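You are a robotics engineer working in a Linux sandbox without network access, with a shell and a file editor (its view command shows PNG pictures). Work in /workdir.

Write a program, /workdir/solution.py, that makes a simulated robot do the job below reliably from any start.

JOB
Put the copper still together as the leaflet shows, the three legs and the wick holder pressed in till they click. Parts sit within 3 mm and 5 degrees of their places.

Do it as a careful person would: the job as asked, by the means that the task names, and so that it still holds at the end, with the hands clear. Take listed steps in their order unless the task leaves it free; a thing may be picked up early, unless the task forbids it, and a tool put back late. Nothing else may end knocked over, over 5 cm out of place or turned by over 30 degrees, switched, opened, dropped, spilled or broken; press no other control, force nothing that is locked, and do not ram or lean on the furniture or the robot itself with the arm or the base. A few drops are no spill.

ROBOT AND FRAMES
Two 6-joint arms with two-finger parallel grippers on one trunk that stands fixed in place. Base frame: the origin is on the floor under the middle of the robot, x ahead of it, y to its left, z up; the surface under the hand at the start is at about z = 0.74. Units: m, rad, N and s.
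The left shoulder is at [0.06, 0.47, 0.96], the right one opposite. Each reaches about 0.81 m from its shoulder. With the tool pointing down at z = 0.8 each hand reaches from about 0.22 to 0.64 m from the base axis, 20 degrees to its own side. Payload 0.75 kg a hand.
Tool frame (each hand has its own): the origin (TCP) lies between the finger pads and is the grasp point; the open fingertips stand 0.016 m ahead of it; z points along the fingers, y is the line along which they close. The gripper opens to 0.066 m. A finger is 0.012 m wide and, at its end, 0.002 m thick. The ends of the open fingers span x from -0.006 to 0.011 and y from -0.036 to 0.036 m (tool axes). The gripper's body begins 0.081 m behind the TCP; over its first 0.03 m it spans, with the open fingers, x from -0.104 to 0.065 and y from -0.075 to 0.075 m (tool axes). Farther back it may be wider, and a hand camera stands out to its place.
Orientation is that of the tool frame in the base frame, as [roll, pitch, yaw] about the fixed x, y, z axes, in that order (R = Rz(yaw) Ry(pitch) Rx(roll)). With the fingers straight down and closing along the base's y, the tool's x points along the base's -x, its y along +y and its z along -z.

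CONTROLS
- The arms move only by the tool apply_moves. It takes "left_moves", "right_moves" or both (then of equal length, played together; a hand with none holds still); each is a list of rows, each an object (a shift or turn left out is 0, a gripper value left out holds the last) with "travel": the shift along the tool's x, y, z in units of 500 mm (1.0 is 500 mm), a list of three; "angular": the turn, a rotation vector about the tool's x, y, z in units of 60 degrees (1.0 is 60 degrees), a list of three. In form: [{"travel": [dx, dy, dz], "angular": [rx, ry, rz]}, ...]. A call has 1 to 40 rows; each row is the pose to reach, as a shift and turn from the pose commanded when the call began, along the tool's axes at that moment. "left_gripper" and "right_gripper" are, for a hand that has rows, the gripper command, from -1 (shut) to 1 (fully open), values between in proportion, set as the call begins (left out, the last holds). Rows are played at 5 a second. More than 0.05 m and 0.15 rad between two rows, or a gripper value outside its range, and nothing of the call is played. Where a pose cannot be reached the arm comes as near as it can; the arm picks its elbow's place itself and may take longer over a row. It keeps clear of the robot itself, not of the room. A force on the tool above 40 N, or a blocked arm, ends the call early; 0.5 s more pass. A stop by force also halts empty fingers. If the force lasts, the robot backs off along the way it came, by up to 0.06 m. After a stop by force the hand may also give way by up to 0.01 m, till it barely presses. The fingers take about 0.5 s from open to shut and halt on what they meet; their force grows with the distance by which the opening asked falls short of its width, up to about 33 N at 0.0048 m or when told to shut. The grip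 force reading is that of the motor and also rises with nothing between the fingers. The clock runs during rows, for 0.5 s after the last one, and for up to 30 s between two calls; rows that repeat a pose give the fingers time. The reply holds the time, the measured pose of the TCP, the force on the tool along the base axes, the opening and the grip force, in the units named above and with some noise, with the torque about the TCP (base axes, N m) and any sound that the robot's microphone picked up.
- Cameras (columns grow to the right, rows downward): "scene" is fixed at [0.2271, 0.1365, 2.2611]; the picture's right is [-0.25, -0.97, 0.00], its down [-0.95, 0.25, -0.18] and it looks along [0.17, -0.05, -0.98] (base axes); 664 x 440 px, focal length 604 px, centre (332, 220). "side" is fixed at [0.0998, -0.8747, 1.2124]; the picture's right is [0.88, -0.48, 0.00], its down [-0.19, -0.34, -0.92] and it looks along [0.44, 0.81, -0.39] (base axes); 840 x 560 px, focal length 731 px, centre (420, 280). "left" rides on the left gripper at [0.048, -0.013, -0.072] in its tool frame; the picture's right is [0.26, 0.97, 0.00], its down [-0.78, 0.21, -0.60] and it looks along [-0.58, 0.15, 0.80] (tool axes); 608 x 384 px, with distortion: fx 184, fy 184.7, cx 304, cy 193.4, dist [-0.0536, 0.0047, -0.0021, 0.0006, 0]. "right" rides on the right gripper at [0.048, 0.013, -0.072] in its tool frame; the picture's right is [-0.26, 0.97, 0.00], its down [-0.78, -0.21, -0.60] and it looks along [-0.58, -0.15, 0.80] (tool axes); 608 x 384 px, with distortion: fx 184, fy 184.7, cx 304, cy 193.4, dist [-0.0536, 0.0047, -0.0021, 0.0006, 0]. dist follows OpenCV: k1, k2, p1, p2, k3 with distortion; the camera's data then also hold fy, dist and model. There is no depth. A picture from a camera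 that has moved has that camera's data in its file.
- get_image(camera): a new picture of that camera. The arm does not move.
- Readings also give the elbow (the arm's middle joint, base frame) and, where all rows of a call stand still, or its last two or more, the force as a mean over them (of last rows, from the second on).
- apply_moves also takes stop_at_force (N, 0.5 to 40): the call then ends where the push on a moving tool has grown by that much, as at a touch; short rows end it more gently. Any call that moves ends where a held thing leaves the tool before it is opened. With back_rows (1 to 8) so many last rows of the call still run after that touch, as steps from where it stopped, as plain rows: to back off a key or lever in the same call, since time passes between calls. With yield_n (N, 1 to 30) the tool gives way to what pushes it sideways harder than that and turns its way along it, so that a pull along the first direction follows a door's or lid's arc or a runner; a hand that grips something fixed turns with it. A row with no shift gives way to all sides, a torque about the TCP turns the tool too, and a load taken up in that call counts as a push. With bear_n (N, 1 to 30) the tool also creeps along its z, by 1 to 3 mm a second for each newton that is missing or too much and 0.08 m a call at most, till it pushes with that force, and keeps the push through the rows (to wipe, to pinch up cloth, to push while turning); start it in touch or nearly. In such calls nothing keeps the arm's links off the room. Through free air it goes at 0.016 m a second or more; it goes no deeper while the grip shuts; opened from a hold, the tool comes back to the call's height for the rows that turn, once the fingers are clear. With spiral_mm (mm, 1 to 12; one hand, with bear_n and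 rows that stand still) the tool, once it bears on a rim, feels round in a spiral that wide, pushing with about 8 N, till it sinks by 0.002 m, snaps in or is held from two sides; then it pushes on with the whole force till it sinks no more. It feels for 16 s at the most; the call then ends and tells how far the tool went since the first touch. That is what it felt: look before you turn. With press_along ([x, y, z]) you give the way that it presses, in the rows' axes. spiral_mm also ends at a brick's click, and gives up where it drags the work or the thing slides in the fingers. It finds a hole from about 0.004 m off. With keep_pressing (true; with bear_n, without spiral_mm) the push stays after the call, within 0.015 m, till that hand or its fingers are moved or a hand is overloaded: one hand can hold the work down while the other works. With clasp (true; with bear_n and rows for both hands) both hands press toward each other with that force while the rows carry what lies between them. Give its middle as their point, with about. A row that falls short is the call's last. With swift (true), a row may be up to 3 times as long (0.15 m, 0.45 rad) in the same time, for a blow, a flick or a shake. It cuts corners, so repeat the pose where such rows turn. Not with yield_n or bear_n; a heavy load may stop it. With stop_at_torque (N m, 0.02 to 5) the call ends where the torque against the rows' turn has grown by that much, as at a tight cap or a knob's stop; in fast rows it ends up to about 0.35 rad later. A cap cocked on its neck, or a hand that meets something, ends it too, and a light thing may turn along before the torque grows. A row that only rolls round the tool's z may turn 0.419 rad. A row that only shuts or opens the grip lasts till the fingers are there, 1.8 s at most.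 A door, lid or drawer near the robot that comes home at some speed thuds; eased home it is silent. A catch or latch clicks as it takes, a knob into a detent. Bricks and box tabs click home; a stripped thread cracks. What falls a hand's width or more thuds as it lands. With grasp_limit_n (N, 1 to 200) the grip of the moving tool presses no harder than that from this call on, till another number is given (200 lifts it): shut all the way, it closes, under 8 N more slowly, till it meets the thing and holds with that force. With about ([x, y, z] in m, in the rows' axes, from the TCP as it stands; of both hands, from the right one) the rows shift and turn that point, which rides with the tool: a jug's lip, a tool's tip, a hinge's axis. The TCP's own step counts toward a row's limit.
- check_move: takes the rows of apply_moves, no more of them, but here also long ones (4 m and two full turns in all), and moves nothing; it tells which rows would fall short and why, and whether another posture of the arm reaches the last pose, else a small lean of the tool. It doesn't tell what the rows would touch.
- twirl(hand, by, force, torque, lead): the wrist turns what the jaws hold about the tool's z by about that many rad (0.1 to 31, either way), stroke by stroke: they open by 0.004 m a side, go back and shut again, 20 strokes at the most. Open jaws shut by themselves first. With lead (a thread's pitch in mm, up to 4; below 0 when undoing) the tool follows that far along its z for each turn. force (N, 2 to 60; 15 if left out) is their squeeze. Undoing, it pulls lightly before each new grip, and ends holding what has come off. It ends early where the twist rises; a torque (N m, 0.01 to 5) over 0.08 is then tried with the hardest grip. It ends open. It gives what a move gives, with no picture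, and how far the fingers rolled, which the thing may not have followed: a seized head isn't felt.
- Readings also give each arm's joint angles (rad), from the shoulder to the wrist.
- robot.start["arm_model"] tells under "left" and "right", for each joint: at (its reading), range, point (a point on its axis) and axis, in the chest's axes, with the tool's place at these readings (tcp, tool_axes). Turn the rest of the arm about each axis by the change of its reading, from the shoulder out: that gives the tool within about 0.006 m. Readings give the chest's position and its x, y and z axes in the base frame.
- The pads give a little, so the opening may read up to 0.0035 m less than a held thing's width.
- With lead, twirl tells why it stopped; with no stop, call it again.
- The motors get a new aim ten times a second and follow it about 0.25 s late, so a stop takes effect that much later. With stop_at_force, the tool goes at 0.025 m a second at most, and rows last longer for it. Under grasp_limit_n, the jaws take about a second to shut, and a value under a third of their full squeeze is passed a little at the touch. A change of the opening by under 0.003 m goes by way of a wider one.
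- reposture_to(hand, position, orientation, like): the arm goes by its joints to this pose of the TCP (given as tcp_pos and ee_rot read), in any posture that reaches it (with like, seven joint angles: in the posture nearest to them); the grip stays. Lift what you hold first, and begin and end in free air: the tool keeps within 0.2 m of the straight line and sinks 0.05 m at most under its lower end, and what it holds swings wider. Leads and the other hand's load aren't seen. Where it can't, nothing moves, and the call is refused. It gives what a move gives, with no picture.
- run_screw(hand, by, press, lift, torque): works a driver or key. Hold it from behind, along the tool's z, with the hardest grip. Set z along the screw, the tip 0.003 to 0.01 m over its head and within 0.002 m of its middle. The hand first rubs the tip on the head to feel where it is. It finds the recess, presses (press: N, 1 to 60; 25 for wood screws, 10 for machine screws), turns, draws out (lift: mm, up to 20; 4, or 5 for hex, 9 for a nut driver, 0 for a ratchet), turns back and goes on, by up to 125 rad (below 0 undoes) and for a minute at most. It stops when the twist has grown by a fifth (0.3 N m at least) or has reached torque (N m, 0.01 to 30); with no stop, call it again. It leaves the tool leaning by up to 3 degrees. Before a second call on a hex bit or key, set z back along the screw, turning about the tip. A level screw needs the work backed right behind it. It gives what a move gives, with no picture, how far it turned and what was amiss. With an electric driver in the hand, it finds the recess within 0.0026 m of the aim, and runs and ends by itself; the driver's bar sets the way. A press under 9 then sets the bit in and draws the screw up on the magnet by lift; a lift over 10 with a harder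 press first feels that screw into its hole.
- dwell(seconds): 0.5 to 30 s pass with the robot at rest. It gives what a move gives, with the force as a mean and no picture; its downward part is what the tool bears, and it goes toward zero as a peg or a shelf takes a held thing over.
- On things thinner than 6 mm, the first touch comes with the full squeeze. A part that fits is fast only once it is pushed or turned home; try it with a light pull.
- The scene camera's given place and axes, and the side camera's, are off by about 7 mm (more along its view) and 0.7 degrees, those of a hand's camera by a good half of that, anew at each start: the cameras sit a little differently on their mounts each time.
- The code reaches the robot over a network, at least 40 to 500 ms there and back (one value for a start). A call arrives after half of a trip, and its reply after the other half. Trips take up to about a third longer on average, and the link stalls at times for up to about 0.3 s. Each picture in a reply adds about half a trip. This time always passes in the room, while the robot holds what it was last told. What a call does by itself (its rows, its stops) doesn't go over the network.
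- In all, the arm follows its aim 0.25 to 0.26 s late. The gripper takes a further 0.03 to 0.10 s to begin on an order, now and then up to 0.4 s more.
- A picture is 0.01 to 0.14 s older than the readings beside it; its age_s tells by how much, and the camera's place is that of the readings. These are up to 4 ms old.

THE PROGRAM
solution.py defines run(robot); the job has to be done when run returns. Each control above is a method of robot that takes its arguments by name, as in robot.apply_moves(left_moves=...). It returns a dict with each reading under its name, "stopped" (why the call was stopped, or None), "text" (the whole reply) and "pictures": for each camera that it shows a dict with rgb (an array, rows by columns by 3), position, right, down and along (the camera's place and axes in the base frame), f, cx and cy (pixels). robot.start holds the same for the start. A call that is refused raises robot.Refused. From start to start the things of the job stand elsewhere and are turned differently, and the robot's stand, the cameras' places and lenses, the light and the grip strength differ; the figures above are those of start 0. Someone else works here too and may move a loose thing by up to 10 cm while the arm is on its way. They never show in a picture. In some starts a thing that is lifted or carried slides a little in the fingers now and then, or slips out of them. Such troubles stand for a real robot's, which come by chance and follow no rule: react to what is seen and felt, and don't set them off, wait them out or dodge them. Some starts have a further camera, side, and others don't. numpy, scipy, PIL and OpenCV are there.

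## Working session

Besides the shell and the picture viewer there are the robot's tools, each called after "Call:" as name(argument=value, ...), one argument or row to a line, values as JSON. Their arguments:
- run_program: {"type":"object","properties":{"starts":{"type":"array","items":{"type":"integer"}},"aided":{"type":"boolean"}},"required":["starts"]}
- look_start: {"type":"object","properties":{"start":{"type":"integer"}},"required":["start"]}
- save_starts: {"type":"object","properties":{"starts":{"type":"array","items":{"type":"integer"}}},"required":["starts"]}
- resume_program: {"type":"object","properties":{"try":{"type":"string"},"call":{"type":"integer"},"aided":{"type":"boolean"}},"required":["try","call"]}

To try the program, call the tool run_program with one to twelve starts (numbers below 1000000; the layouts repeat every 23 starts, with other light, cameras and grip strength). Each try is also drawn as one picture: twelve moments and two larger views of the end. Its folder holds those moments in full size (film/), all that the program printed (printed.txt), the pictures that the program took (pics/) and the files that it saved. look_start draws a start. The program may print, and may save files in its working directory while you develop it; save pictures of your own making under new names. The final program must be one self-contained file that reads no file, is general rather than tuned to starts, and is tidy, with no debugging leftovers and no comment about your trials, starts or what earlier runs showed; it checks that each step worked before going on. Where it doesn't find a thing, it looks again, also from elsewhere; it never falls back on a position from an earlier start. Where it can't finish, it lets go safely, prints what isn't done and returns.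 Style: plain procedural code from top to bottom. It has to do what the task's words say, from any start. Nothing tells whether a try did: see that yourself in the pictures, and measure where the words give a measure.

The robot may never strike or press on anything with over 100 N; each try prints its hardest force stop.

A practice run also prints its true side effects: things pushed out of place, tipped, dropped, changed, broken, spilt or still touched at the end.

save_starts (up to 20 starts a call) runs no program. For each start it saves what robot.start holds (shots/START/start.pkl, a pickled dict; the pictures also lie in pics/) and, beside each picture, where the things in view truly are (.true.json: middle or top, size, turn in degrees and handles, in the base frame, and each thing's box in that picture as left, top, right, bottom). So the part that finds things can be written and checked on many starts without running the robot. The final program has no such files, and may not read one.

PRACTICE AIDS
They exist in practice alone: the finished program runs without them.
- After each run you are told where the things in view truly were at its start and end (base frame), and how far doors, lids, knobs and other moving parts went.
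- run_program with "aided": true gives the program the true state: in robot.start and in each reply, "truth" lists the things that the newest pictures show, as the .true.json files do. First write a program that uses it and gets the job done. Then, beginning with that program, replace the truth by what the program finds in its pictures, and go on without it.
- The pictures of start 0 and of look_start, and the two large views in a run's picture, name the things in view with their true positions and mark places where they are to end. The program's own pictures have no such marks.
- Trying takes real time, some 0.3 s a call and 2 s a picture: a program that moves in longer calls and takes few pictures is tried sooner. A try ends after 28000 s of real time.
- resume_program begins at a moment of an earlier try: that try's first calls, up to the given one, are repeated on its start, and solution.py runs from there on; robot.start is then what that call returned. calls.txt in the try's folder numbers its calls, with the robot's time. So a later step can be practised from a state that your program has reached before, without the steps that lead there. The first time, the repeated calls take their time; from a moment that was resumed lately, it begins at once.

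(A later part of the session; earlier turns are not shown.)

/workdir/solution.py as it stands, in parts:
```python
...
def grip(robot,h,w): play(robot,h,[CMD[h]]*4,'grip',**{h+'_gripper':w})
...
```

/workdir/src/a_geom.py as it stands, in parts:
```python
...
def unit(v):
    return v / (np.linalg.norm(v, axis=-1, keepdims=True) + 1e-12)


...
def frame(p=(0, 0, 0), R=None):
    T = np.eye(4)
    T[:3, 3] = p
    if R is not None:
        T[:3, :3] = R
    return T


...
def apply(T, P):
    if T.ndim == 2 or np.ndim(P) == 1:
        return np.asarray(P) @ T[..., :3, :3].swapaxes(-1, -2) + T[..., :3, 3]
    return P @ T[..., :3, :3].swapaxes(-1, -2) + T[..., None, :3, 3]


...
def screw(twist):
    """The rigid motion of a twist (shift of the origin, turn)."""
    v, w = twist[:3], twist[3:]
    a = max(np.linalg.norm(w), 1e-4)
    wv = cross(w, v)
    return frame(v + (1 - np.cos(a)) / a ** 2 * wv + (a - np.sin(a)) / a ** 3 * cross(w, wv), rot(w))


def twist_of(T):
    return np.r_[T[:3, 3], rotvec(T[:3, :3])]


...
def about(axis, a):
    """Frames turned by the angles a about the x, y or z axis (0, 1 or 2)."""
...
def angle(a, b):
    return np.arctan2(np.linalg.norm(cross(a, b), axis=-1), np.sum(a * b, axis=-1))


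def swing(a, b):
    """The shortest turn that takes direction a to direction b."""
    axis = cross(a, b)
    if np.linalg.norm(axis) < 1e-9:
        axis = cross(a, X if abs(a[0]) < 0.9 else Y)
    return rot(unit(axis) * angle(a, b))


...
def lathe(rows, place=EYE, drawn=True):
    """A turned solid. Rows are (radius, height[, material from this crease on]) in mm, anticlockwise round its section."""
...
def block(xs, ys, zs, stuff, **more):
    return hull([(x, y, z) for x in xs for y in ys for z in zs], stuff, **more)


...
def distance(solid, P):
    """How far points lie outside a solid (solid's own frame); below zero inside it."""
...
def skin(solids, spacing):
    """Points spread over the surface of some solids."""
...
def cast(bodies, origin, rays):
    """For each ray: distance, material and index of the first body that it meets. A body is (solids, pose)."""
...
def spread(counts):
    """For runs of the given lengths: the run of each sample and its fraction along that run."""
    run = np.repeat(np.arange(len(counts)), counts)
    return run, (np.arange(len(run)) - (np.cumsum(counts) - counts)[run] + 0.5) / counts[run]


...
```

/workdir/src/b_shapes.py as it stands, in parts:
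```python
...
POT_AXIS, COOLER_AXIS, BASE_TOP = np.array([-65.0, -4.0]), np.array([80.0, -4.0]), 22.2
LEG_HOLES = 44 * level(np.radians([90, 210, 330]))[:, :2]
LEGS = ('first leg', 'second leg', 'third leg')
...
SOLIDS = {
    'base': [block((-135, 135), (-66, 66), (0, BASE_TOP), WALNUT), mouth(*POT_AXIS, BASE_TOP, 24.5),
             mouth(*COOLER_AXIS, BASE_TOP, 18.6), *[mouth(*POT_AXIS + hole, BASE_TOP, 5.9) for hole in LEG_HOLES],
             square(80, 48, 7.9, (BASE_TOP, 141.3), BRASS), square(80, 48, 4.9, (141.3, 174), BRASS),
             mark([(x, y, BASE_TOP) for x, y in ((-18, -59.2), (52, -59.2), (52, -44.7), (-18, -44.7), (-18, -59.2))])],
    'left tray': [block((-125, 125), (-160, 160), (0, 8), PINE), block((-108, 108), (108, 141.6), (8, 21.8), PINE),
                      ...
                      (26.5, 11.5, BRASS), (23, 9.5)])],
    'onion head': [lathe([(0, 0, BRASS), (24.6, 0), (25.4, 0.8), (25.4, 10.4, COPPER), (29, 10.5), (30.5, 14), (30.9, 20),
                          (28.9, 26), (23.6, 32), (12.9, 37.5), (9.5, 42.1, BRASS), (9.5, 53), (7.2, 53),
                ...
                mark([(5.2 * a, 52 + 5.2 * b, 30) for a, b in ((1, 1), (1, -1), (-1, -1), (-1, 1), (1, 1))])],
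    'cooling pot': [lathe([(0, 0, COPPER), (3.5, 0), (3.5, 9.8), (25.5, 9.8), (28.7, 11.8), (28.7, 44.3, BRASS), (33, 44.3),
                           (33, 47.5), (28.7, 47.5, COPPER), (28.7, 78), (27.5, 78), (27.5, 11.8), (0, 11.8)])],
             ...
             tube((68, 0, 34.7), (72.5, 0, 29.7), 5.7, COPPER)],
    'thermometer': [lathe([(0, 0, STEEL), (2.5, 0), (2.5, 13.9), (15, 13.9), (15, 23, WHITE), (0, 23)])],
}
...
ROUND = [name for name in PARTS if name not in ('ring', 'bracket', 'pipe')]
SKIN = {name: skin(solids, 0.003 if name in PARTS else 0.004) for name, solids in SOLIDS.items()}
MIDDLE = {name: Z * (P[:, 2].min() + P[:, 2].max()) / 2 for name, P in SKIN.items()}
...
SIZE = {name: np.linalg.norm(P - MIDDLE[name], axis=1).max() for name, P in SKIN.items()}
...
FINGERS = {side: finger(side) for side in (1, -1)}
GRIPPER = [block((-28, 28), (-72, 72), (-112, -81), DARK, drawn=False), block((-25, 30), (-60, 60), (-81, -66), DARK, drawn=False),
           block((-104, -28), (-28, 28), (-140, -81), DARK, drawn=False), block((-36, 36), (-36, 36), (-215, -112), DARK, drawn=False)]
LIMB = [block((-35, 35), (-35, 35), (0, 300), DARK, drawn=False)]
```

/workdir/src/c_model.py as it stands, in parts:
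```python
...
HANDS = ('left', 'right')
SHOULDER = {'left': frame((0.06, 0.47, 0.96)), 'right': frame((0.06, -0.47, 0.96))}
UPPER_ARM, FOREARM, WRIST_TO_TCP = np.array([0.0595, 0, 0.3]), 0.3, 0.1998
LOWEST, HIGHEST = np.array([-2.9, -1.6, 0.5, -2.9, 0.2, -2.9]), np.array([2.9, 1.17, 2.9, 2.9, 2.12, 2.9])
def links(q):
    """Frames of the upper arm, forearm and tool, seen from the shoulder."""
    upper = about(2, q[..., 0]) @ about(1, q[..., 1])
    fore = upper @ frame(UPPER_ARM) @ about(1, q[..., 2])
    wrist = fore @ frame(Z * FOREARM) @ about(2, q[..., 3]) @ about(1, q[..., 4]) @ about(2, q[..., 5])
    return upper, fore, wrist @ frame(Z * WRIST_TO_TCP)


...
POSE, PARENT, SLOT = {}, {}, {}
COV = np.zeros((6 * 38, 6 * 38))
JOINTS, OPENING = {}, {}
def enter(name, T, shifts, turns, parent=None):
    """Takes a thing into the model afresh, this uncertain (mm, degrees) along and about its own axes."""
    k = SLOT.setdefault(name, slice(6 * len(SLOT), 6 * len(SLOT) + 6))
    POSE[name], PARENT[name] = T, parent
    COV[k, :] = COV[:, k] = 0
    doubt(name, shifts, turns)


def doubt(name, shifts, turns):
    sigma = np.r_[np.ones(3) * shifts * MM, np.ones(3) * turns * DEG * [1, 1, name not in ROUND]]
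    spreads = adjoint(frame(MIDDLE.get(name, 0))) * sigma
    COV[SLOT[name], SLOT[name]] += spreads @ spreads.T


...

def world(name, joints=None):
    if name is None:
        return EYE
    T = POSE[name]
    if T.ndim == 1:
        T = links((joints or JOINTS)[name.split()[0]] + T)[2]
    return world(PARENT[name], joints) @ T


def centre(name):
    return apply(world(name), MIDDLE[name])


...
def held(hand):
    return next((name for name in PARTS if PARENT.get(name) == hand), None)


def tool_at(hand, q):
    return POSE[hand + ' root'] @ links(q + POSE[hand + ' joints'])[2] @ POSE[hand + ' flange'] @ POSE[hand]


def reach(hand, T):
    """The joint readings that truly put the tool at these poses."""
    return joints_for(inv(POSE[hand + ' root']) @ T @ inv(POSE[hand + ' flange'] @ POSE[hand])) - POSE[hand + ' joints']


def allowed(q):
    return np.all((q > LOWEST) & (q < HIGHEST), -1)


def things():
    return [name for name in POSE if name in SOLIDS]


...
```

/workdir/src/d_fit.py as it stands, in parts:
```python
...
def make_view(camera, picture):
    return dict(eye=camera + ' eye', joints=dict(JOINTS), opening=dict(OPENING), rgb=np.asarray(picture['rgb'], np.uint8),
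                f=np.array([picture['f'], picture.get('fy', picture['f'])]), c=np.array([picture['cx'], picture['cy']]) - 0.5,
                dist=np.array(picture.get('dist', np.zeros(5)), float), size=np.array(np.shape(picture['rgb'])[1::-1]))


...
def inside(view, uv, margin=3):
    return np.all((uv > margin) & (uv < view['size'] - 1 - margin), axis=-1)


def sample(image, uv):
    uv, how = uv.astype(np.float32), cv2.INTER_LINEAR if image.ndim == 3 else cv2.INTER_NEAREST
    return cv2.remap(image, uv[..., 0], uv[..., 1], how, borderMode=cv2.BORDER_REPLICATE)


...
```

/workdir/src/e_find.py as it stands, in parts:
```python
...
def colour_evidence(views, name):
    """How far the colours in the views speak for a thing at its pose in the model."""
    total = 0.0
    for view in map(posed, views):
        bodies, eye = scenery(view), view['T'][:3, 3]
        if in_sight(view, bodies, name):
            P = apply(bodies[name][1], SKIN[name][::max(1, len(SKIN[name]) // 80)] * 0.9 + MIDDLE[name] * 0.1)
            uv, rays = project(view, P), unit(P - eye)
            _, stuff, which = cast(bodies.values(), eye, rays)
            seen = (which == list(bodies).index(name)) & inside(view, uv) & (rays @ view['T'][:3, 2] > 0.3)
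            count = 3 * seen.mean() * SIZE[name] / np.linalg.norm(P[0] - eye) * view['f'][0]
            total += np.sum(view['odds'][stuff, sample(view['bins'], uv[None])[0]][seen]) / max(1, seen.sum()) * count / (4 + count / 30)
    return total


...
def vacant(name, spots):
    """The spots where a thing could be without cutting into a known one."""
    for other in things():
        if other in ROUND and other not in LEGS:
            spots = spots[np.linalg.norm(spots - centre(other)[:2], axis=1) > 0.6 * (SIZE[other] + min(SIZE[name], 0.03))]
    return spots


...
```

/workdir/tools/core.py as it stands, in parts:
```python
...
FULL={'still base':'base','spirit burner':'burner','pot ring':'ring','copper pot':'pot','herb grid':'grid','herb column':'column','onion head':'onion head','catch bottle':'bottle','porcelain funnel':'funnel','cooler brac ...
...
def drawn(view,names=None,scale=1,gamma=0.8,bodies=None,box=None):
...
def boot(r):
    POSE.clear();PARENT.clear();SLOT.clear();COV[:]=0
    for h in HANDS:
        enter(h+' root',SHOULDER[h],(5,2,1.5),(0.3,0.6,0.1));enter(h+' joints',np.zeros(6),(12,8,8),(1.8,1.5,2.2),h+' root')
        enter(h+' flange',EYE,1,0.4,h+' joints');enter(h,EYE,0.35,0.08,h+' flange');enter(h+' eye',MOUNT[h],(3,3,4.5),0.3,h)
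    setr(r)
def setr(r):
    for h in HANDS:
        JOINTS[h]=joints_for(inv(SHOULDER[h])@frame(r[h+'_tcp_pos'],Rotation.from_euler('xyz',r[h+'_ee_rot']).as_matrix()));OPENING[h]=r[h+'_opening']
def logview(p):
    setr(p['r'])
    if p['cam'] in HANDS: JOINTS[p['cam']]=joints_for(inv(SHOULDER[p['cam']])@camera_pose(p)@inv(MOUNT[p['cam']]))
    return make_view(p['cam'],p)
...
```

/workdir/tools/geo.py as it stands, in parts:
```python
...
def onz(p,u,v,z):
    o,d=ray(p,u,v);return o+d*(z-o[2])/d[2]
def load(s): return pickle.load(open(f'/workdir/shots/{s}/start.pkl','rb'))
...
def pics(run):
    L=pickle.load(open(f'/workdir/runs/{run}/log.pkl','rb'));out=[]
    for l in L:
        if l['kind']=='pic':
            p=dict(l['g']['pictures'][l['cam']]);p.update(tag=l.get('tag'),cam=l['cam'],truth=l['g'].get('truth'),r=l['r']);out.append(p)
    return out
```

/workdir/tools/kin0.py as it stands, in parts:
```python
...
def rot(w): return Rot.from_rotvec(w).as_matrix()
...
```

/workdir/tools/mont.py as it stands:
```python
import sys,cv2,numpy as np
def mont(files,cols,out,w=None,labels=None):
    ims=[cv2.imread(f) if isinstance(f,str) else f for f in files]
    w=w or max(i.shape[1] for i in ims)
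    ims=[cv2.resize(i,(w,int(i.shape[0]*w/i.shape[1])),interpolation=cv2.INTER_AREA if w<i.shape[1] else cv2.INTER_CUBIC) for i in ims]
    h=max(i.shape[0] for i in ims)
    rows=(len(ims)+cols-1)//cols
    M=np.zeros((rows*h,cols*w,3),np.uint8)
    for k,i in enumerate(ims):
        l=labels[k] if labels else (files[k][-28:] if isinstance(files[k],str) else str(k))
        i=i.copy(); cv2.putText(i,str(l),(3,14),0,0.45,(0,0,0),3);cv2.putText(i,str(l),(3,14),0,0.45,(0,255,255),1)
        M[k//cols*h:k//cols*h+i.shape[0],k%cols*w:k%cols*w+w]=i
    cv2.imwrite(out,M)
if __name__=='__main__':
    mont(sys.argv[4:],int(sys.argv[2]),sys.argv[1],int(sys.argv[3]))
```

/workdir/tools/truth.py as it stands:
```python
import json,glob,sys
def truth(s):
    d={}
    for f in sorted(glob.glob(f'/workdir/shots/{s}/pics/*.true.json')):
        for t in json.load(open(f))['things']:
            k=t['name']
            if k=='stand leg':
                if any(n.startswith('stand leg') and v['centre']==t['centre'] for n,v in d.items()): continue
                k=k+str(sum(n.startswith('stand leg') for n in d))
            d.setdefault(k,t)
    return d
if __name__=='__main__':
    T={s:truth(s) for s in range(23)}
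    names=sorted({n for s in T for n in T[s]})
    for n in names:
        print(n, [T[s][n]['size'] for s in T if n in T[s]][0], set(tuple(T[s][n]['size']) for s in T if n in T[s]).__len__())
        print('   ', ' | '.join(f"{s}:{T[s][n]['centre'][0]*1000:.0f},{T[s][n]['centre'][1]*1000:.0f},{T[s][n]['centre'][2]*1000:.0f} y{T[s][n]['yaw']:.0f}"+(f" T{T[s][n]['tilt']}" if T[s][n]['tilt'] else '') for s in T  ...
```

```bash
cd /workdir; export OPENBLAS_NUM_THREADS=1
python3 - <<'E'
s=open('src/e_find.py').read()
s=s.replace("""            _, stuff, which = cast(bodies.values(), eye, rays)
            seen = (which == list(bodies).index(name)) & inside(view, uv) & (rays @ view['T'][:3, 2] > 0.3)
            count = 3 * seen.mean() * SIZE[name] / np.linalg.norm(P[0] - eye) * view['f'][0]
            total += np.sum(view['odds'][stuff, sample(view['bins'], uv[None])[0]][seen]) / max(1, seen.sum()) * count / (4 + count / 30)""","""            depth, stuff, _ = cast([bodies.pop(name)], eye, rays)
            beyond, behind, _ = cast(bodies.values(), eye, rays)
            seen = (depth < beyond) & inside(view, uv) & (rays @ view['T'][:3, 2] > 0.3)
            odds = view['odds'][:, sample(view['bins'], uv[None])[0]]
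            gain = np.choose(stuff, odds) - np.maximum(np.choose(behind, odds), 0)
            count = 3 * seen.mean() * SIZE[name] / np.linalg.norm(P[0] - eye) * view['f'][0]
            total += gain[seen].sum() / max(1, seen.sum()) * count / (4 + count / 30)""")
open('src/e_find.py','w').write(s)
E
cat > tools/t6.py <<'E'
from core import *
from geo import onz
P=pics('009_start6');a=P[0];k=440/560
for u,v in ((86,200),(690,92),(75,15),(160,175),(612,100),(205,135)): print(onz(a,u*k,v*k,0.833)*1000)
r=load(0);print({h:np.array(r['arm_model'][h]['range']).round(2).tolist() for h in ['left']})
for run in ('009_start6','009_start8'):
  for h in HANDS:
    D=[]
    for p in pics(run):
        if p['cam']==h and p['tag']=='tour':
            setr(p['r']);q1=JOINTS[h].copy();logview(p);q=JOINTS[h];qj=np.array(p['r'][h+'_joint angles'])[[0,1,3,4,5,6]]
            D.append((q,q1,qj))
    q,q1,qj=np.array(D).transpose(1,0,2);sg=np.sign([np.corrcoef(q[:,j],qj[:,j])[0,1] for j in range(6)]);off=(q-sg*qj).mean(0)
    print(h,sg,off.round(4).tolist(),'\n  jt',(q-sg*qj).std(0)*1e3,(links(q)[2]-links(sg*qj+off)[2])[:,:3,3].std(0)*1e3,'tcp',(q-q1).std(0)*1e3,(links(q)[2]-links(q1)[2])[:,:3,3].std(0)*1e3)
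print(p['r']['text'][:900])
E
python3 tools/t6.py
```

```text
[ 163.47 -612.41  833.  ]
[150.34 601.91 833.  ]
[-266.79 -612.97  833.  ]
[ 136.74 -467.8   833.  ]
[138.92 441.9  833.  ]
[  65.7  -372.86  833.  ]
{'left': [[-3.05, 3.05], [-1.82, 1.22], [0.0, 0.0], [0.03, 3.11], [-3.05, 3.05], [-1.83, 2.2], [-3.05, 3.05]]}
left [-1. nan nan nan nan nan] [-0.0015, nan, nan, nan, nan, nan] 
  jt [ 1. nan nan nan nan nan] [nan nan nan] tcp [0.93  nan  nan  nan  nan  nan] [nan nan nan]
right [1. 1. 1. 1. 1. 1.] [0.0007, -0.0038, 0.0056, -0.0009, -0.0022, 0.0024] 
  jt [1.42 1.33 1.63 1.37 1.5  2.45] [0.32 0.48 0.49] tcp [1.44 1.04 1.58 1.83 1.52 2.64] [0.32 0.23 0.25]
left [-1.  1.  1. -1.  1. -1.] [-0.0013, -0.0003, 0.0002, -0.0001, -0.002, -0.0025] 
  jt [0.73 1.27 1.94 1.99 1.61 1.71] [0.31 0.41 0.37] tcp [0.78 1.14 1.91 1.88 1.67 2.07] [0.22 0.27 0.27]
right [1. 1. 1. 1. 1. 1.] [0.0009, -0.0035, 0.0051, -0.0014, -0.0029, 0.0011] 
  jt [1.21 1.07 2.53 1.74 1.77 1.75] [0.27 0.4  0.59] tcp [1.09 1.06 2.58 1.63 1.71 1.61] [0.17 0.32 0.28]
clock: 285.2
left_tcp_pos: [0.2, 0.6509, 1.0956]
left_ee_rot: [-3.121, -0.016, -2.233]
left_wrist_force: [-0.5, 0.1, -0.2]
left_wrist_torque: [-0.01, -0.02, -0.05]
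left_opening: 0.066
left_grip_force: 0.0
left_joint angles: [-0.93, -0.412, 0.0, 1.861, 0.021, 1.71, -0.019]
left_elbow: [0.018, 0.4168, 1.2575]
right_tcp_pos: [0.4645, -0.4196, 0.9713]
right_ee_rot: [3.091, -0.063, -2.01]
right_wrist_force: [-9.1, -0.8, -2.8]
right_wrist_torque: [0.1, -0.19, 0.0]
right_opening: 0.0662
right_grip_force: 0.1
right_joint angles: [0.136, 0.244, 0.0, 1.55, -0.026, 1.424, -0.99]
right_elbow: [0.1875, -0.4485, 1.2358]
right joints allow a turn about the tool's z of: [4.014, -1.92]
chest position: [-0.0001, -0.0, 0.96]
chest axes: [[1.0, 0.0, 0.0], [0.0, 1.0, 0.0], [0.0, 0.0, 1.0]]
```

```bash
cd /workdir; export OPENBLAS_NUM_THREADS=1; df -h /workdir /tmp | tail -2; du -sh runs; ls runs/009_start6 runs/009_start6/pics | head -14; head -5 runs/009_start6/calls.txt | cut -c1-200
python3 - <<'E'
s=open('src/b_shapes.py').read()
s=s.replace("LIMB = [block((-35, 35), (-35, 35), (0, 300), DARK, drawn=False)]","""HOUSING = [block((25, 66), (-36, 36), (-112, -62), DARK)]
LIMB = [block((-35, 35), (-35, 35), (0, 300), DARK, drawn=False)]
TRUNK = [block((60, 168), (-620, 620), (830, 835), DARK), *[lathe([(0, 990, DARK), (80, 990), (0, 1000)], at(60, y)) for y in (470, -470)]]""")
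open('src/b_shapes.py','w').write(s)
s=open('src/c_model.py').read()
s=s.replace('''def world(name''','''def loosen(hand, way):
    """A hand's passing error fades, and a new one comes, as its joints go that far (rad)."""
    keep, k = np.exp(-way / 0.5), SLOT[hand]
    POSE[hand] = screw(keep * twist_of(POSE[hand]))
    COV[k, :] *= keep
    COV[:, k] *= keep
    doubt(hand, 0.4 * np.sqrt(1.02 - keep ** 2), 0.09 * np.sqrt(1.05 - keep ** 2))


def world(name''')
s=s.replace("def things():","def other(hand):\n    return HANDS[hand == 'left']\n\n\ndef things():")
open('src/c_model.py','w').write(s)
s=open('src/e_find.py').read()
s=s.replace("""    for other in things():
        if other in ROUND and other not in LEGS:
            spots = spots[np.linalg.norm(spots - centre(other)[:2], axis=1) > 0.6 * (SIZE[other] + min(SIZE[name], 0.03))]""","""    for known in things():
        if known in ROUND:
            girth = 0.02 if known in LEGS else 0.6 * (SIZE[known] + min(SIZE[name], 0.03))
            spots = spots[np.linalg.norm(spots - centre(known)[:2], axis=1) > girth]""")
open('src/e_find.py','w').write(s)
E
cat > src/f_plan.py <<'E'


# ---------------------------------------------------------------- room to move

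CELL, CORNER, MARGINS = 0.002, np.array([-0.14, -0.9]), np.float32([2, 6, 10, 18, 34]) * np.float32(MM)
FINGER_SKIN = np.vstack([skin(FINGERS[1][:1], 0.006), skin(FINGERS[1][1:2], 0.012)])
GRIPPER_SKIN, LIMB_SKIN, TRUNK_SKIN = skin(GRIPPER + HOUSING, 0.016), skin(LIMB, 0.03), skin(TRUNK, 0.004)
HOME = {'left': np.array([-0.5, -0.6, 2.05, 0, 1.4, 0]), 'right': np.array([0.5, -0.6, 2.05, 0, 1.4, 0])}


def hand_skin(opening, load=None):
    """Points on the gripper, and on what it holds, in the tool's frame."""
    finger = FINGER_SKIN + Y * opening / 2
    carried = [apply(POSE[load], skin(SOLIDS[load], 0.008))] if load else []
    return np.vstack([finger, finger * [1, -1, 1], GRIPPER_SKIN, *carried])


def arm_skin(hand, q, points):
    fore = POSE[hand + ' root'] @ links(q)[1]
    return np.concatenate([apply(tool_at(hand, q), points), apply(fore, LIMB_SKIN)], -2)


def cells(P):
    i, j = np.moveaxis(((P[..., :2] - CORNER) / CELL).astype(int), -1, 0)
    return np.clip(i, 0, 599), np.clip(j, 0, 899)


def heights(without=(), arm=None, postures=()):
    """Maps of how high everything stands, each widened by one of the margins. An arm may count too, in some postures."""
    top, disc = np.full((600, 900), TABLE, np.float32), cv2.getStructuringElement(cv2.MORPH_ELLIPSE, (5, 5))
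    for q in postures:
        upper = POSE[arm + ' root'] @ links(q)[0] @ frame(R=swing(Z, unit(UPPER_ARM)))
        P = np.vstack([arm_skin(arm, q, hand_skin(0.066, held(arm))), apply(upper, LIMB_SKIN)])
        np.maximum.at(top, cells(P), np.float32(P[:, 2] + 0.01))
    top = cv2.dilate(top, np.ones((15, 15)))
    standing = [name for name in things() if name not in without and PARENT[name] not in HANDS]
    P = np.vstack([TRUNK_SKIN] + [apply(world(name), SKIN[name]) for name in standing])
    np.maximum.at(top, cells(P), np.float32(P[:, 2]))
    maps = [cv2.dilate(top, np.ones((3, 3)))]
    for growth in np.diff(MARGINS):
        maps.append(cv2.dilate(maps[-1], disc, iterations=round(growth / 2 / CELL)))
    return cv2.merge(maps)


def clearance(maps, hand, q, points):
    """For each posture, how far the arm stays above or beside all that is in the maps."""
    gaps = [np.zeros(0)]
    for k in range(0, len(q), 50):
        P = arm_skin(hand, q[k:k + 50], points)
        room = np.minimum(np.float32(P[..., 2:]) - maps[cells(P)], MARGINS)
        gaps.append(np.maximum.reduce(list(np.moveaxis(room, -1, 0))).min(1))
    return np.concatenate(gaps)


def strain(q):
    """How awkward postures are: twisted, stretched or near a limit."""
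    tight = np.maximum(0, 1 - np.minimum(q - LOWEST, HIGHEST - q) / [0.3, 0.1, 0.4, 0.5, 0.3, 0.4])
    return np.where(allowed(q), (q[..., 3] / 1.6) ** 2 + (q[..., 5] / 2.2) ** 2 + 2 * np.sum(tight ** 2, -1), np.inf)


def stride(hand, q):
    """The length of each step between postures, with turns counted at 0.3 m."""
    T = tool_at(hand, q)
    turn = np.arccos(np.clip((np.sum(T[1:, :3, :3] * T[:-1, :3, :3], (1, 2)) - 1) / 2, -1, 1))
    return np.maximum(np.linalg.norm(np.diff(T[:, :3, 3], axis=0), axis=1), 0.3 * turn)


def raised(hand, q, rise):
    """A posture that much higher up, drawn in where the arm doesn't reach straight above."""
    T = frame(Z * rise) @ tool_at(hand, q)
    up = reach(hand, T)
    if allowed(up):
        return up
    return np.clip(q - Y.repeat(2) * 0 - np.eye(6)[1] * rise / np.linalg.norm((T - SHOULDER[hand])[:2, 3]), LOWEST, HIGHEST)


def find_way(hand, goal):
    """Postures along a free way to a goal, spaced by the room there is; None if there is no such way."""
    maps = heights((), other(hand), [JOINTS[other(hand)]])
    start, points = JOINTS[hand], hand_skin(OPENING[hand], held(hand))
    ends = clearance(maps, hand, np.array([start, goal]), points)
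    ways = []
    for first in (0, 0.04, 0.09, 0.16, 0.25):
        for last in (0, 0.04, 0.09, 0.16, 0.25):
            a, b = raised(hand, start, first), raised(hand, goal, last)
            drawn_in = np.r_[(a + b)[:1] / 2, HOME[hand][1:3], (a + b)[3:] / 2]
            for via in ([], [raised(hand, (a + b) / 2, 0.08)], [drawn_in], [np.r_[a[:1], drawn_in[1:]], np.r_[b[:1], drawn_in[1:]]]):
                corners = np.array([start, a, *via, b, goal])
                ways.append((np.abs(np.diff(corners, axis=0)) @ [0.5, 0.5, 0.4, 0.15, 0.2, 0.1], corners))
    best = 0.45, None
    for lengths, corners in sorted(ways, key=lambda way: way[0].sum()):
        leg, u = spread(np.ceil(lengths / 0.02 + 1e-6).astype(int))
        q = np.vstack([start, corners[leg] + u[:, None] * np.diff(corners, axis=0)[leg], goal])
        T, gap = tool_at(hand, q)[:, :3, 3], clearance(maps, hand, q, points)
        need = np.min([end + 0.25 * np.linalg.norm(T - T[k], axis=1) for end, k in zip(ends, (0, -1))], 0)
        room = np.min((gap + 0.006) / np.clip(need + 0.006, 0.006, 0.04) + (gap >= need - 0.001))
        if room > best[0]:
            best = room, (q, gap)
        if room > 0.99:
            break
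    if best[1] is None:
        return None
    q, gap = best[1]
    rows = np.r_[0, np.cumsum(stride(hand, q) / np.clip(np.minimum(gap[1:], gap[:-1]) + 0.004, 0.012, 0.036) + 1e-6)]
    at_rows = rows[-1] * (1 - (1 - np.linspace(0, 1, int(rows[-1] * 1.15) + 3)[1:]) ** 1.15)
    return np.stack([np.interp(at_rows, rows, column) for column in q.T], 1)


# ---------------------------------------------------------------- where to look from

def lookouts(hand, point, fars, downs, maps):
    """Postures that show a point clear of the fingers: joints, camera places, how good each is."""
    far, down, bearing, roll = (a.ravel() for a in np.meshgrid(fars, np.radians(downs), np.arange(24) * 15 * DEG, [-0.7, 0, 0.7]))
    T = frame(point) @ about(2, bearing) @ about(1, np.pi - down) @ about(2, roll)
    T[:, :3, 3] -= far[:, None] * T[:, :3, 2]
    q = reach(hand, T @ inv(frame(POSE[hand + ' eye'][:3, 3], rot(-16 * DEG * Y))))
    q, eyes = q[allowed(q)], T[allowed(q), :3, 3]
    gap = clearance(maps, hand, q, hand_skin(0.066, held(hand)))
    merit = 60 * gap - strain(q) - 0.3 * np.abs(q - JOINTS[hand]).max(1)
    return q[gap > 0.017], eyes[gap > 0.017], merit[gap > 0.017]


def visible(bodies, points, eyes):
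    """The share of some points that each eye sees."""
    return np.mean([cast(bodies, p, unit(eyes - p))[0] > np.linalg.norm(eyes - p, axis=1) for p in points], 0)


# ---------------------------------------------------------------- how to hold a part

PINCH = np.array([3.0, 0, 9]) * MM
LEANS = np.radians([0, 10, -10, 20, -20, 30, -30, 40, -40, 47, -47, 55, -55, 65, -65, 78, -78, 90, -90])


def grips_at(site, width, turns=(0,), leans=LEANS, cost=0.0):
    """Tool poses that pinch a part across the z axis of a site, each with the part's width there and a cost."""
    return [(site @ about(2, turn * DEG) @ about(1, np.pi - lean) @ frame(-PINCH), width * MM,
             cost + 2 * (site[2, :3] @ rot(Z * turn * DEG) @ [np.sin(lean), 0, -np.cos(lean)] + 1))
            for turn in turns for lean in leans]


def clear_of(name, grip):
    """Whether the fingers, opened a little, and the gripper's body stay off the part they are to hold."""
    P = apply(grip[0], hand_skin(min(0.066, grip[1] + 0.005)))
    return all(distance(solid, apply(inv(solid['place']), P)).min() > 0.0005 for solid in SOLIDS[name] if solid['hides'])


TUBE = frame(np.array([-8, 0, 47.6]) * MM, rot(Y * 99.6 * DEG))
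GRIPS = {'burner': grips_at(at(z=19), 48), 'wick holder': grips_at(at(z=14.5), 23.6),
         **{leg: grips_at(at(z=66), 16) for leg in LEGS},
         'ring': sum((grips_at(at(yaw=a) @ at(43.5, 0, 4), 21, (90, -90), LEANS[:11]) for a in (0, 30, 60)), []),
         'pot': grips_at(at(z=63), 56.8), 'grid': grips_at(at(z=23), 14), 'column': grips_at(at(z=33), 56.8),
         'onion head': grips_at(at(z=50), 19), 'bottle': grips_at(at(z=29), 36) + grips_at(at(z=57), 17.6, cost=0.3),
         'funnel': grips_at(at(z=34), 38),
         'bracket': grips_at(at(0, 52, 21), 21.8, (0, 180)) + grips_at(at(0, 52, 21), 21.8, (90, -90), cost=0.3),
         'cooling pot': grips_at(at(z=65), 57.4), 'coil': grips_at(at(z=82), 19),
         'pipe': grips_at(TUBE, 11.4, range(0, 360, 15), np.radians([90, 70, 110, 50, 130, -90, -70, -110, -50, -130])),
         'thermometer': grips_at(at(z=21), 30)}
GRIPS = {name: [np.array(column) for column in zip(*[grip for grip in grips if clear_of(name, grip)])] for name, grips in GRIPS.items()}


def likenesses(name):
    """The turns about its own z that leave a part as it is."""
    count = 36 if name in ROUND else 3 if name == 'ring' else 1
    return about(2, np.arange(count) * 2 * np.pi / count)


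def way_out(T):
    """The way up from a grip that keeps a part between the fingers."""
    return unit(Z - T[..., 2:3, 1] * T[..., :3, 1])


def grip_merits(hand, T, opening, maps, rise=0.05):
    """How good tool poses are for coming down to from that high; minus infinity where they won't do."""
    merit, above = np.full(len(T), -np.inf), T.copy()
    above[:, :3, 3] += rise * way_out(T)
    q, over = reach(hand, T), reach(hand, above)
    cost = np.maximum(strain(q), strain(over)) + 10 * (np.abs(q - over).max(1) > 0.8)
    k = np.flatnonzero(cost < 6)
    k = k[np.argsort(cost[k])][:150]
    gap = np.minimum(*(clearance(maps, hand, p[k], hand_skin(opening)) for p in (q, (q + over) / 2)))
    merit[k] = np.where(gap > 0.0019, -cost[k] - 0.01 / np.maximum(gap, 0.002), -np.inf)
    return merit


def opening_for(width):
    return min(0.066, width + 0.016)


def grip_table(hand, name, pose, maps):
    """For each grip of a part at a pose: how good it is at best, and the tool's pose in the part's frame for that."""
    poses, widths, _ = GRIPS[name]
    G = likenesses(name) @ poses[:, None]
    T = pose @ G
    merit = np.full(G.shape[:2], -np.inf)
    for rows in np.array_split(np.arange(len(G)), len(G) if name in ROUND else len(G) // 40 + 1):
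        k = (T[rows, :, 2, 2] < 0.1)
        if k.any():
            part = np.full(k.shape, -np.inf)
            part[k] = grip_merits(hand, T[rows][k], opening_for(widths[rows[0]]), maps)
            merit[rows] = part
    return merit.max(1), G[np.arange(len(G)), merit.argmax(1)]


def best_carry(name, start, goal, maps):
    """The best hand and grip to take a part from one pose to another: merit, hand, tool in the part's frame, width."""
    choices = [(-np.inf, None, None, None)]
    for hand in HANDS:
        merit, G = grip_table(hand, name, start, maps)
        if np.isfinite(merit.max()):
            merit = merit + grip_table(hand, name, goal, maps)[0] - GRIPS[name][2]
            choices.append((merit.max(), hand, G[merit.argmax()], GRIPS[name][1][merit.argmax()]))
    return max(choices, key=lambda choice: choice[0])


# ---------------------------------------------------------------- the leaflet's steps: what each part sits on, where, how deep

STEPS = {'burner': ('base', at(*POT_AXIS, 16), 6.2), 'wick holder': ('burner', at(z=29.8), 8.2),
         **{leg: ('base', at(*POT_AXIS + hole, 10), 12.2) for leg, hole in zip(LEGS, LEG_HOLES)},
         'ring': ('base', at(*POT_AXIS, 88), 9), 'pot': ('ring', at(z=-1), 6), 'grid': ('pot', at(z=55), 15),
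         'column': ('pot', at(z=60.5), 9.5), 'onion head': ('column', at(z=35.6), 10.4),
         'bottle': ('base', at(*COOLER_AXIS, 16), 6.2), 'funnel': ('bottle', at(z=46), 14),
         'bracket': ('base', at(*COOLER_AXIS, 141.3), 32.7), 'cooling pot': ('bracket', at(z=-36.7), 44.3),
         'coil': ('cooling pot', at(z=11.8), 66), 'pipe': ('base', at(7.5, -4, 200), 9.7),
         'thermometer': ('pipe', at(-72.5, 0, 55.9), 13.9)}


def seat(name):
    return world(STEPS[name][0]) @ STEPS[name][1]
E
sed -i 's/q - Y.repeat(2) \* 0 - np.eye/q - np.eye/' src/f_plan.py
cat > tools/t7.py <<'E'
from core import *
from truth import truth
print({n:len(g[0]) for n,g in GRIPS.items()},len(hand_skin(0.06)))
for s in map(int,sys.argv[1:]):
    boot(load(s));a,b,c,d=pickle.load(open(f'/tmp/shot{s}.pkl','rb'));POSE.update(a);PARENT.update(b);SLOT.update(c);T=truth(s);t0=time.time()
    for t in T.values():
        if t['name'] in FULL and FULL[t['name']] not in POSE:
            n=FULL[t['name']];enter(n,frame(t['centre'])@about(2,np.radians(t['yaw']))@about(0,np.radians(t['tilt'] or 0))@frame(-MIDDLE[n]),1,1)
    for n,x in zip(LEGS,(-89,-47,-5)): enter(n,world('left tray')@at(x,125,9.6),1,1)
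    out=[]
    for n in STEPS:
        m,h,G,w=best_carry(n,world(n),seat(n),heights([n]))
        out.append(f"{n[:4]}:"+(f"{h[0]}{np.degrees(angle(G[:3,2],-Z)):.0f}"+(f"({m:.0f})" if m<-6 else '') if h else 'XXXX'));POSE[n]=seat(n)
    print(s,' '.join(out),f'{time.time()-t0:.0f}s',flush=True)
E
python3 tools/t7.py 0 1 2 3 4 5 6 7 8 9 10 11 > /tmp/o1 & python3 tools/t7.py 12 13 14 15 16 17 18 19 20 21 22 | tail -n +2 > /tmp/o2; wait; cat /tmp/o1 /tmp/o2
```

```text
/dev/vda        252G  2.7G   79G   4% /
/dev/vda        252G  2.7G   79G   4% /
458M	runs
runs/009_start6:
calls.txt
film
film.png
log.pkl
pics
printed.txt
solution.py

runs/009_start6/pics:
000_left.json
000_left.png
000_right.json
000_right.png
1 4.0 s apply_moves
2 7.8 s apply_moves
3 8.3 s get_image
4 9.1 s get_image
5 12.6 s apply_moves
{'burner': 19, 'wick holder': 19, 'first leg': 19, 'second leg': 19, 'third leg': 19, 'ring': 60, 'pot': 19, 'grid': 19, 'column': 19, 'onion head': 19, 'bottle': 38, 'funnel': 19, 'bracket': 70, 'cooling pot': 19, 'coil': 19, 'pipe': 233, 'thermometer': 19} 1059
0 burn:l10 wick:l10 firs:l20 seco:l0 thir:l20 ring:l0 pot:l10 grid:l30 colu:l20 onio:r65 bott:r47 funn:l40 brac:r47 cool:r30 coil:r30 pipe:r57 ther:l40 4s
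1 burn:l0 wick:XXXX firs:l10 seco:l10 thir:l0 ring:l0 pot:l0 grid:l0 colu:l0 onio:r30 bott:r20 funn:r20 brac:r30 cool:r20 coil:r30 pipe:r31 ther:l40 4s
2 burn:l20 wick:l10 firs:l10 seco:l10 thir:l10 ring:l0 pot:l10 grid:l10 colu:l10 onio:l55 bott:r40 funn:r40 brac:XXXX cool:r47 coil:r55 pipe:r65 ther:l20 4s
3 burn:l20 wick:l20 firs:l10 seco:l0 thir:l10 ring:l0 pot:l10 grid:l10 colu:l10 onio:r55 bott:r30 funn:r10 brac:r40 cool:r30 coil:r20 pipe:r52 ther:l40 4s
4 burn:l30 wick:l20 firs:l20 seco:l10 thir:l20 ring:l0 pot:l20 grid:l20 colu:l20 onio:l47 bott:r40 funn:r30 brac:r40(-7) cool:r30 coil:r30 pipe:r52 ther:l30 4s
5 burn:l0 wick:l0 firs:l10 seco:l10 thir:l10 ring:l0 pot:l10 grid:l40 colu:l10 onio:l20 bott:r65 funn:r40 brac:XXXX cool:r40 coil:l47 pipe:r57 ther:l20 4s
6 burn:l10 wick:l10 firs:l20 seco:l0 thir:l10 ring:l0 pot:l10 grid:l47 colu:l20 onio:r78(-10) bott:r30 funn:r30 brac:XXXX cool:r47 coil:r40 pipe:r57 ther:l30 4s
7 burn:l40 wick:XXXX firs:l40 seco:l20 thir:l30 ring:l40 pot:r30 grid:l30 colu:l30 onio:r40 bott:r30 funn:r10 brac:r20 cool:r10 coil:r10 pipe:r33 ther:l47 4s
8 burn:l10 wick:l10 firs:XXXX seco:XXXX thir:XXXX ring:l0 pot:l20 grid:l20 colu:l30 onio:r20 bott:r55 funn:r40 brac:l47 cool:r55 coil:r55 pipe:r33 ther:l40 4s
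9 burn:l20 wick:l10 firs:l30 seco:l10 thir:l20 ring:l10 pot:l20 grid:l20 colu:l20 onio:XXXX bott:r40 funn:r30 brac:XXXX cool:r30 coil:l47 pipe:r52 ther:l40 4s
10 burn:l10 wick:l20(-9) firs:l10 seco:l0 thir:l10 ring:l0 pot:l10 grid:l10 colu:l10 onio:r20 bott:r20 funn:r30 brac:r47(-9) cool:r30 coil:r30 pipe:r18 ther:l20 4s
11 burn:l30 wick:l10(-8) firs:l20 seco:l10 thir:l20 ring:l0 pot:l10 grid:l10 colu:l20 onio:l30 bott:r20 funn:r20 brac:r40 cool:r20 coil:r30 pipe:r52 ther:l30 5s
12 burn:l20 wick:XXXX firs:l10 seco:l30 thir:l30 ring:l10 pot:l20 grid:l40 colu:l30 onio:r10 bott:XXXX funn:r47 brac:XXXX cool:r55 coil:r40 pipe:r33 ther:l40 3s
13 burn:l20 wick:XXXX firs:l30 seco:l20 thir:l30 ring:l40 pot:l30 grid:l40 colu:l30 onio:r65 bott:r20 funn:r20 brac:r47 cool:r30 coil:r30 pipe:r42 ther:l40 3s
14 burn:l55(-11) wick:XXXX firs:l47 seco:XXXX thir:l40 ring:XXXX pot:r30 grid:l47(-6) colu:l55 onio:r40 bott:r78(-8) funn:l20 brac:l47 cool:r47 coil:r47 pipe:XXXX ther:XXXX 3s
15 burn:l10 wick:l10 firs:l20 seco:l0 thir:l10 ring:l0 pot:l10 grid:l20 colu:l20 onio:r55 bott:r30 funn:r10 brac:r30 cool:r20 coil:r20 pipe:r33 ther:l30 4s
16 burn:XXXX wick:XXXX firs:XXXX seco:XXXX thir:XXXX ring:XXXX pot:XXXX grid:XXXX colu:XXXX onio:r65 bott:r30 funn:r40 brac:r47 cool:r30 coil:r30 pipe:r57 ther:XXXX 4s
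17 burn:l10 wick:l0(-7) firs:l10 seco:l10 thir:l0 ring:l0 pot:l0 grid:l0 colu:l0 onio:r65 bott:r40 funn:r40 brac:l30 cool:r55 coil:l40 pipe:r60 ther:l20 5s
18 burn:l10 wick:l10 firs:l20 seco:l10 thir:l20 ring:l0 pot:l20 grid:l20 colu:l40 onio:l30 bott:r40 funn:r47 brac:XXXX cool:r47 coil:r47 pipe:r65 ther:l30 4s
19 burn:l10 wick:l30 firs:l20 seco:l10 thir:l20 ring:l0 pot:l20 grid:l20 colu:l20 onio:l30 bott:r30 funn:r20 brac:r47 cool:r30 coil:r40 pipe:r52 ther:l40(-7) 4s
20 burn:XXXX wick:XXXX firs:l30 seco:XXXX thir:XXXX ring:l30(-8) pot:l10 grid:l10 colu:XXXX onio:XXXX bott:l20 funn:r30 brac:XXXX cool:r40 coil:r47 pipe:r57 ther:l47 4s
21 burn:l0 wick:l0 firs:l0 seco:l0 thir:l10 ring:l0 pot:l10 grid:l0 colu:l30 onio:r10 bott:r20 funn:r20 brac:r40 cool:r20 coil:r40 pipe:r18 ther:l20 5s
22 burn:l10 wick:l10 firs:l20 seco:l10 thir:l20 ring:l10 pot:l20 grid:l40 colu:l20 onio:l30 bott:r30 funn:r40 brac:r55(-7) cool:r30 coil:r30 pipe:r57 ther:l30 5s
```

```bash
cd /workdir; export OPENBLAS_NUM_THREADS=1
cat > tools/t8.py <<'E'
from core import *
ims=[]
for s in map(int,sys.argv[1:]):
    r=load(s);boot(r);a,b,c,d=pickle.load(open(f'/tmp/shot{s}.pkl','rb'));POSE.update(a);PARENT.update(b);SLOT.update(c);ims.append(drawn(make_view('scene',r['pictures']['scene'])))
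mont(ims,3,'v/a.png',600)
E
python3 tools/t8.py 8 14 16 20 13 12
```

```text
(no output)
```

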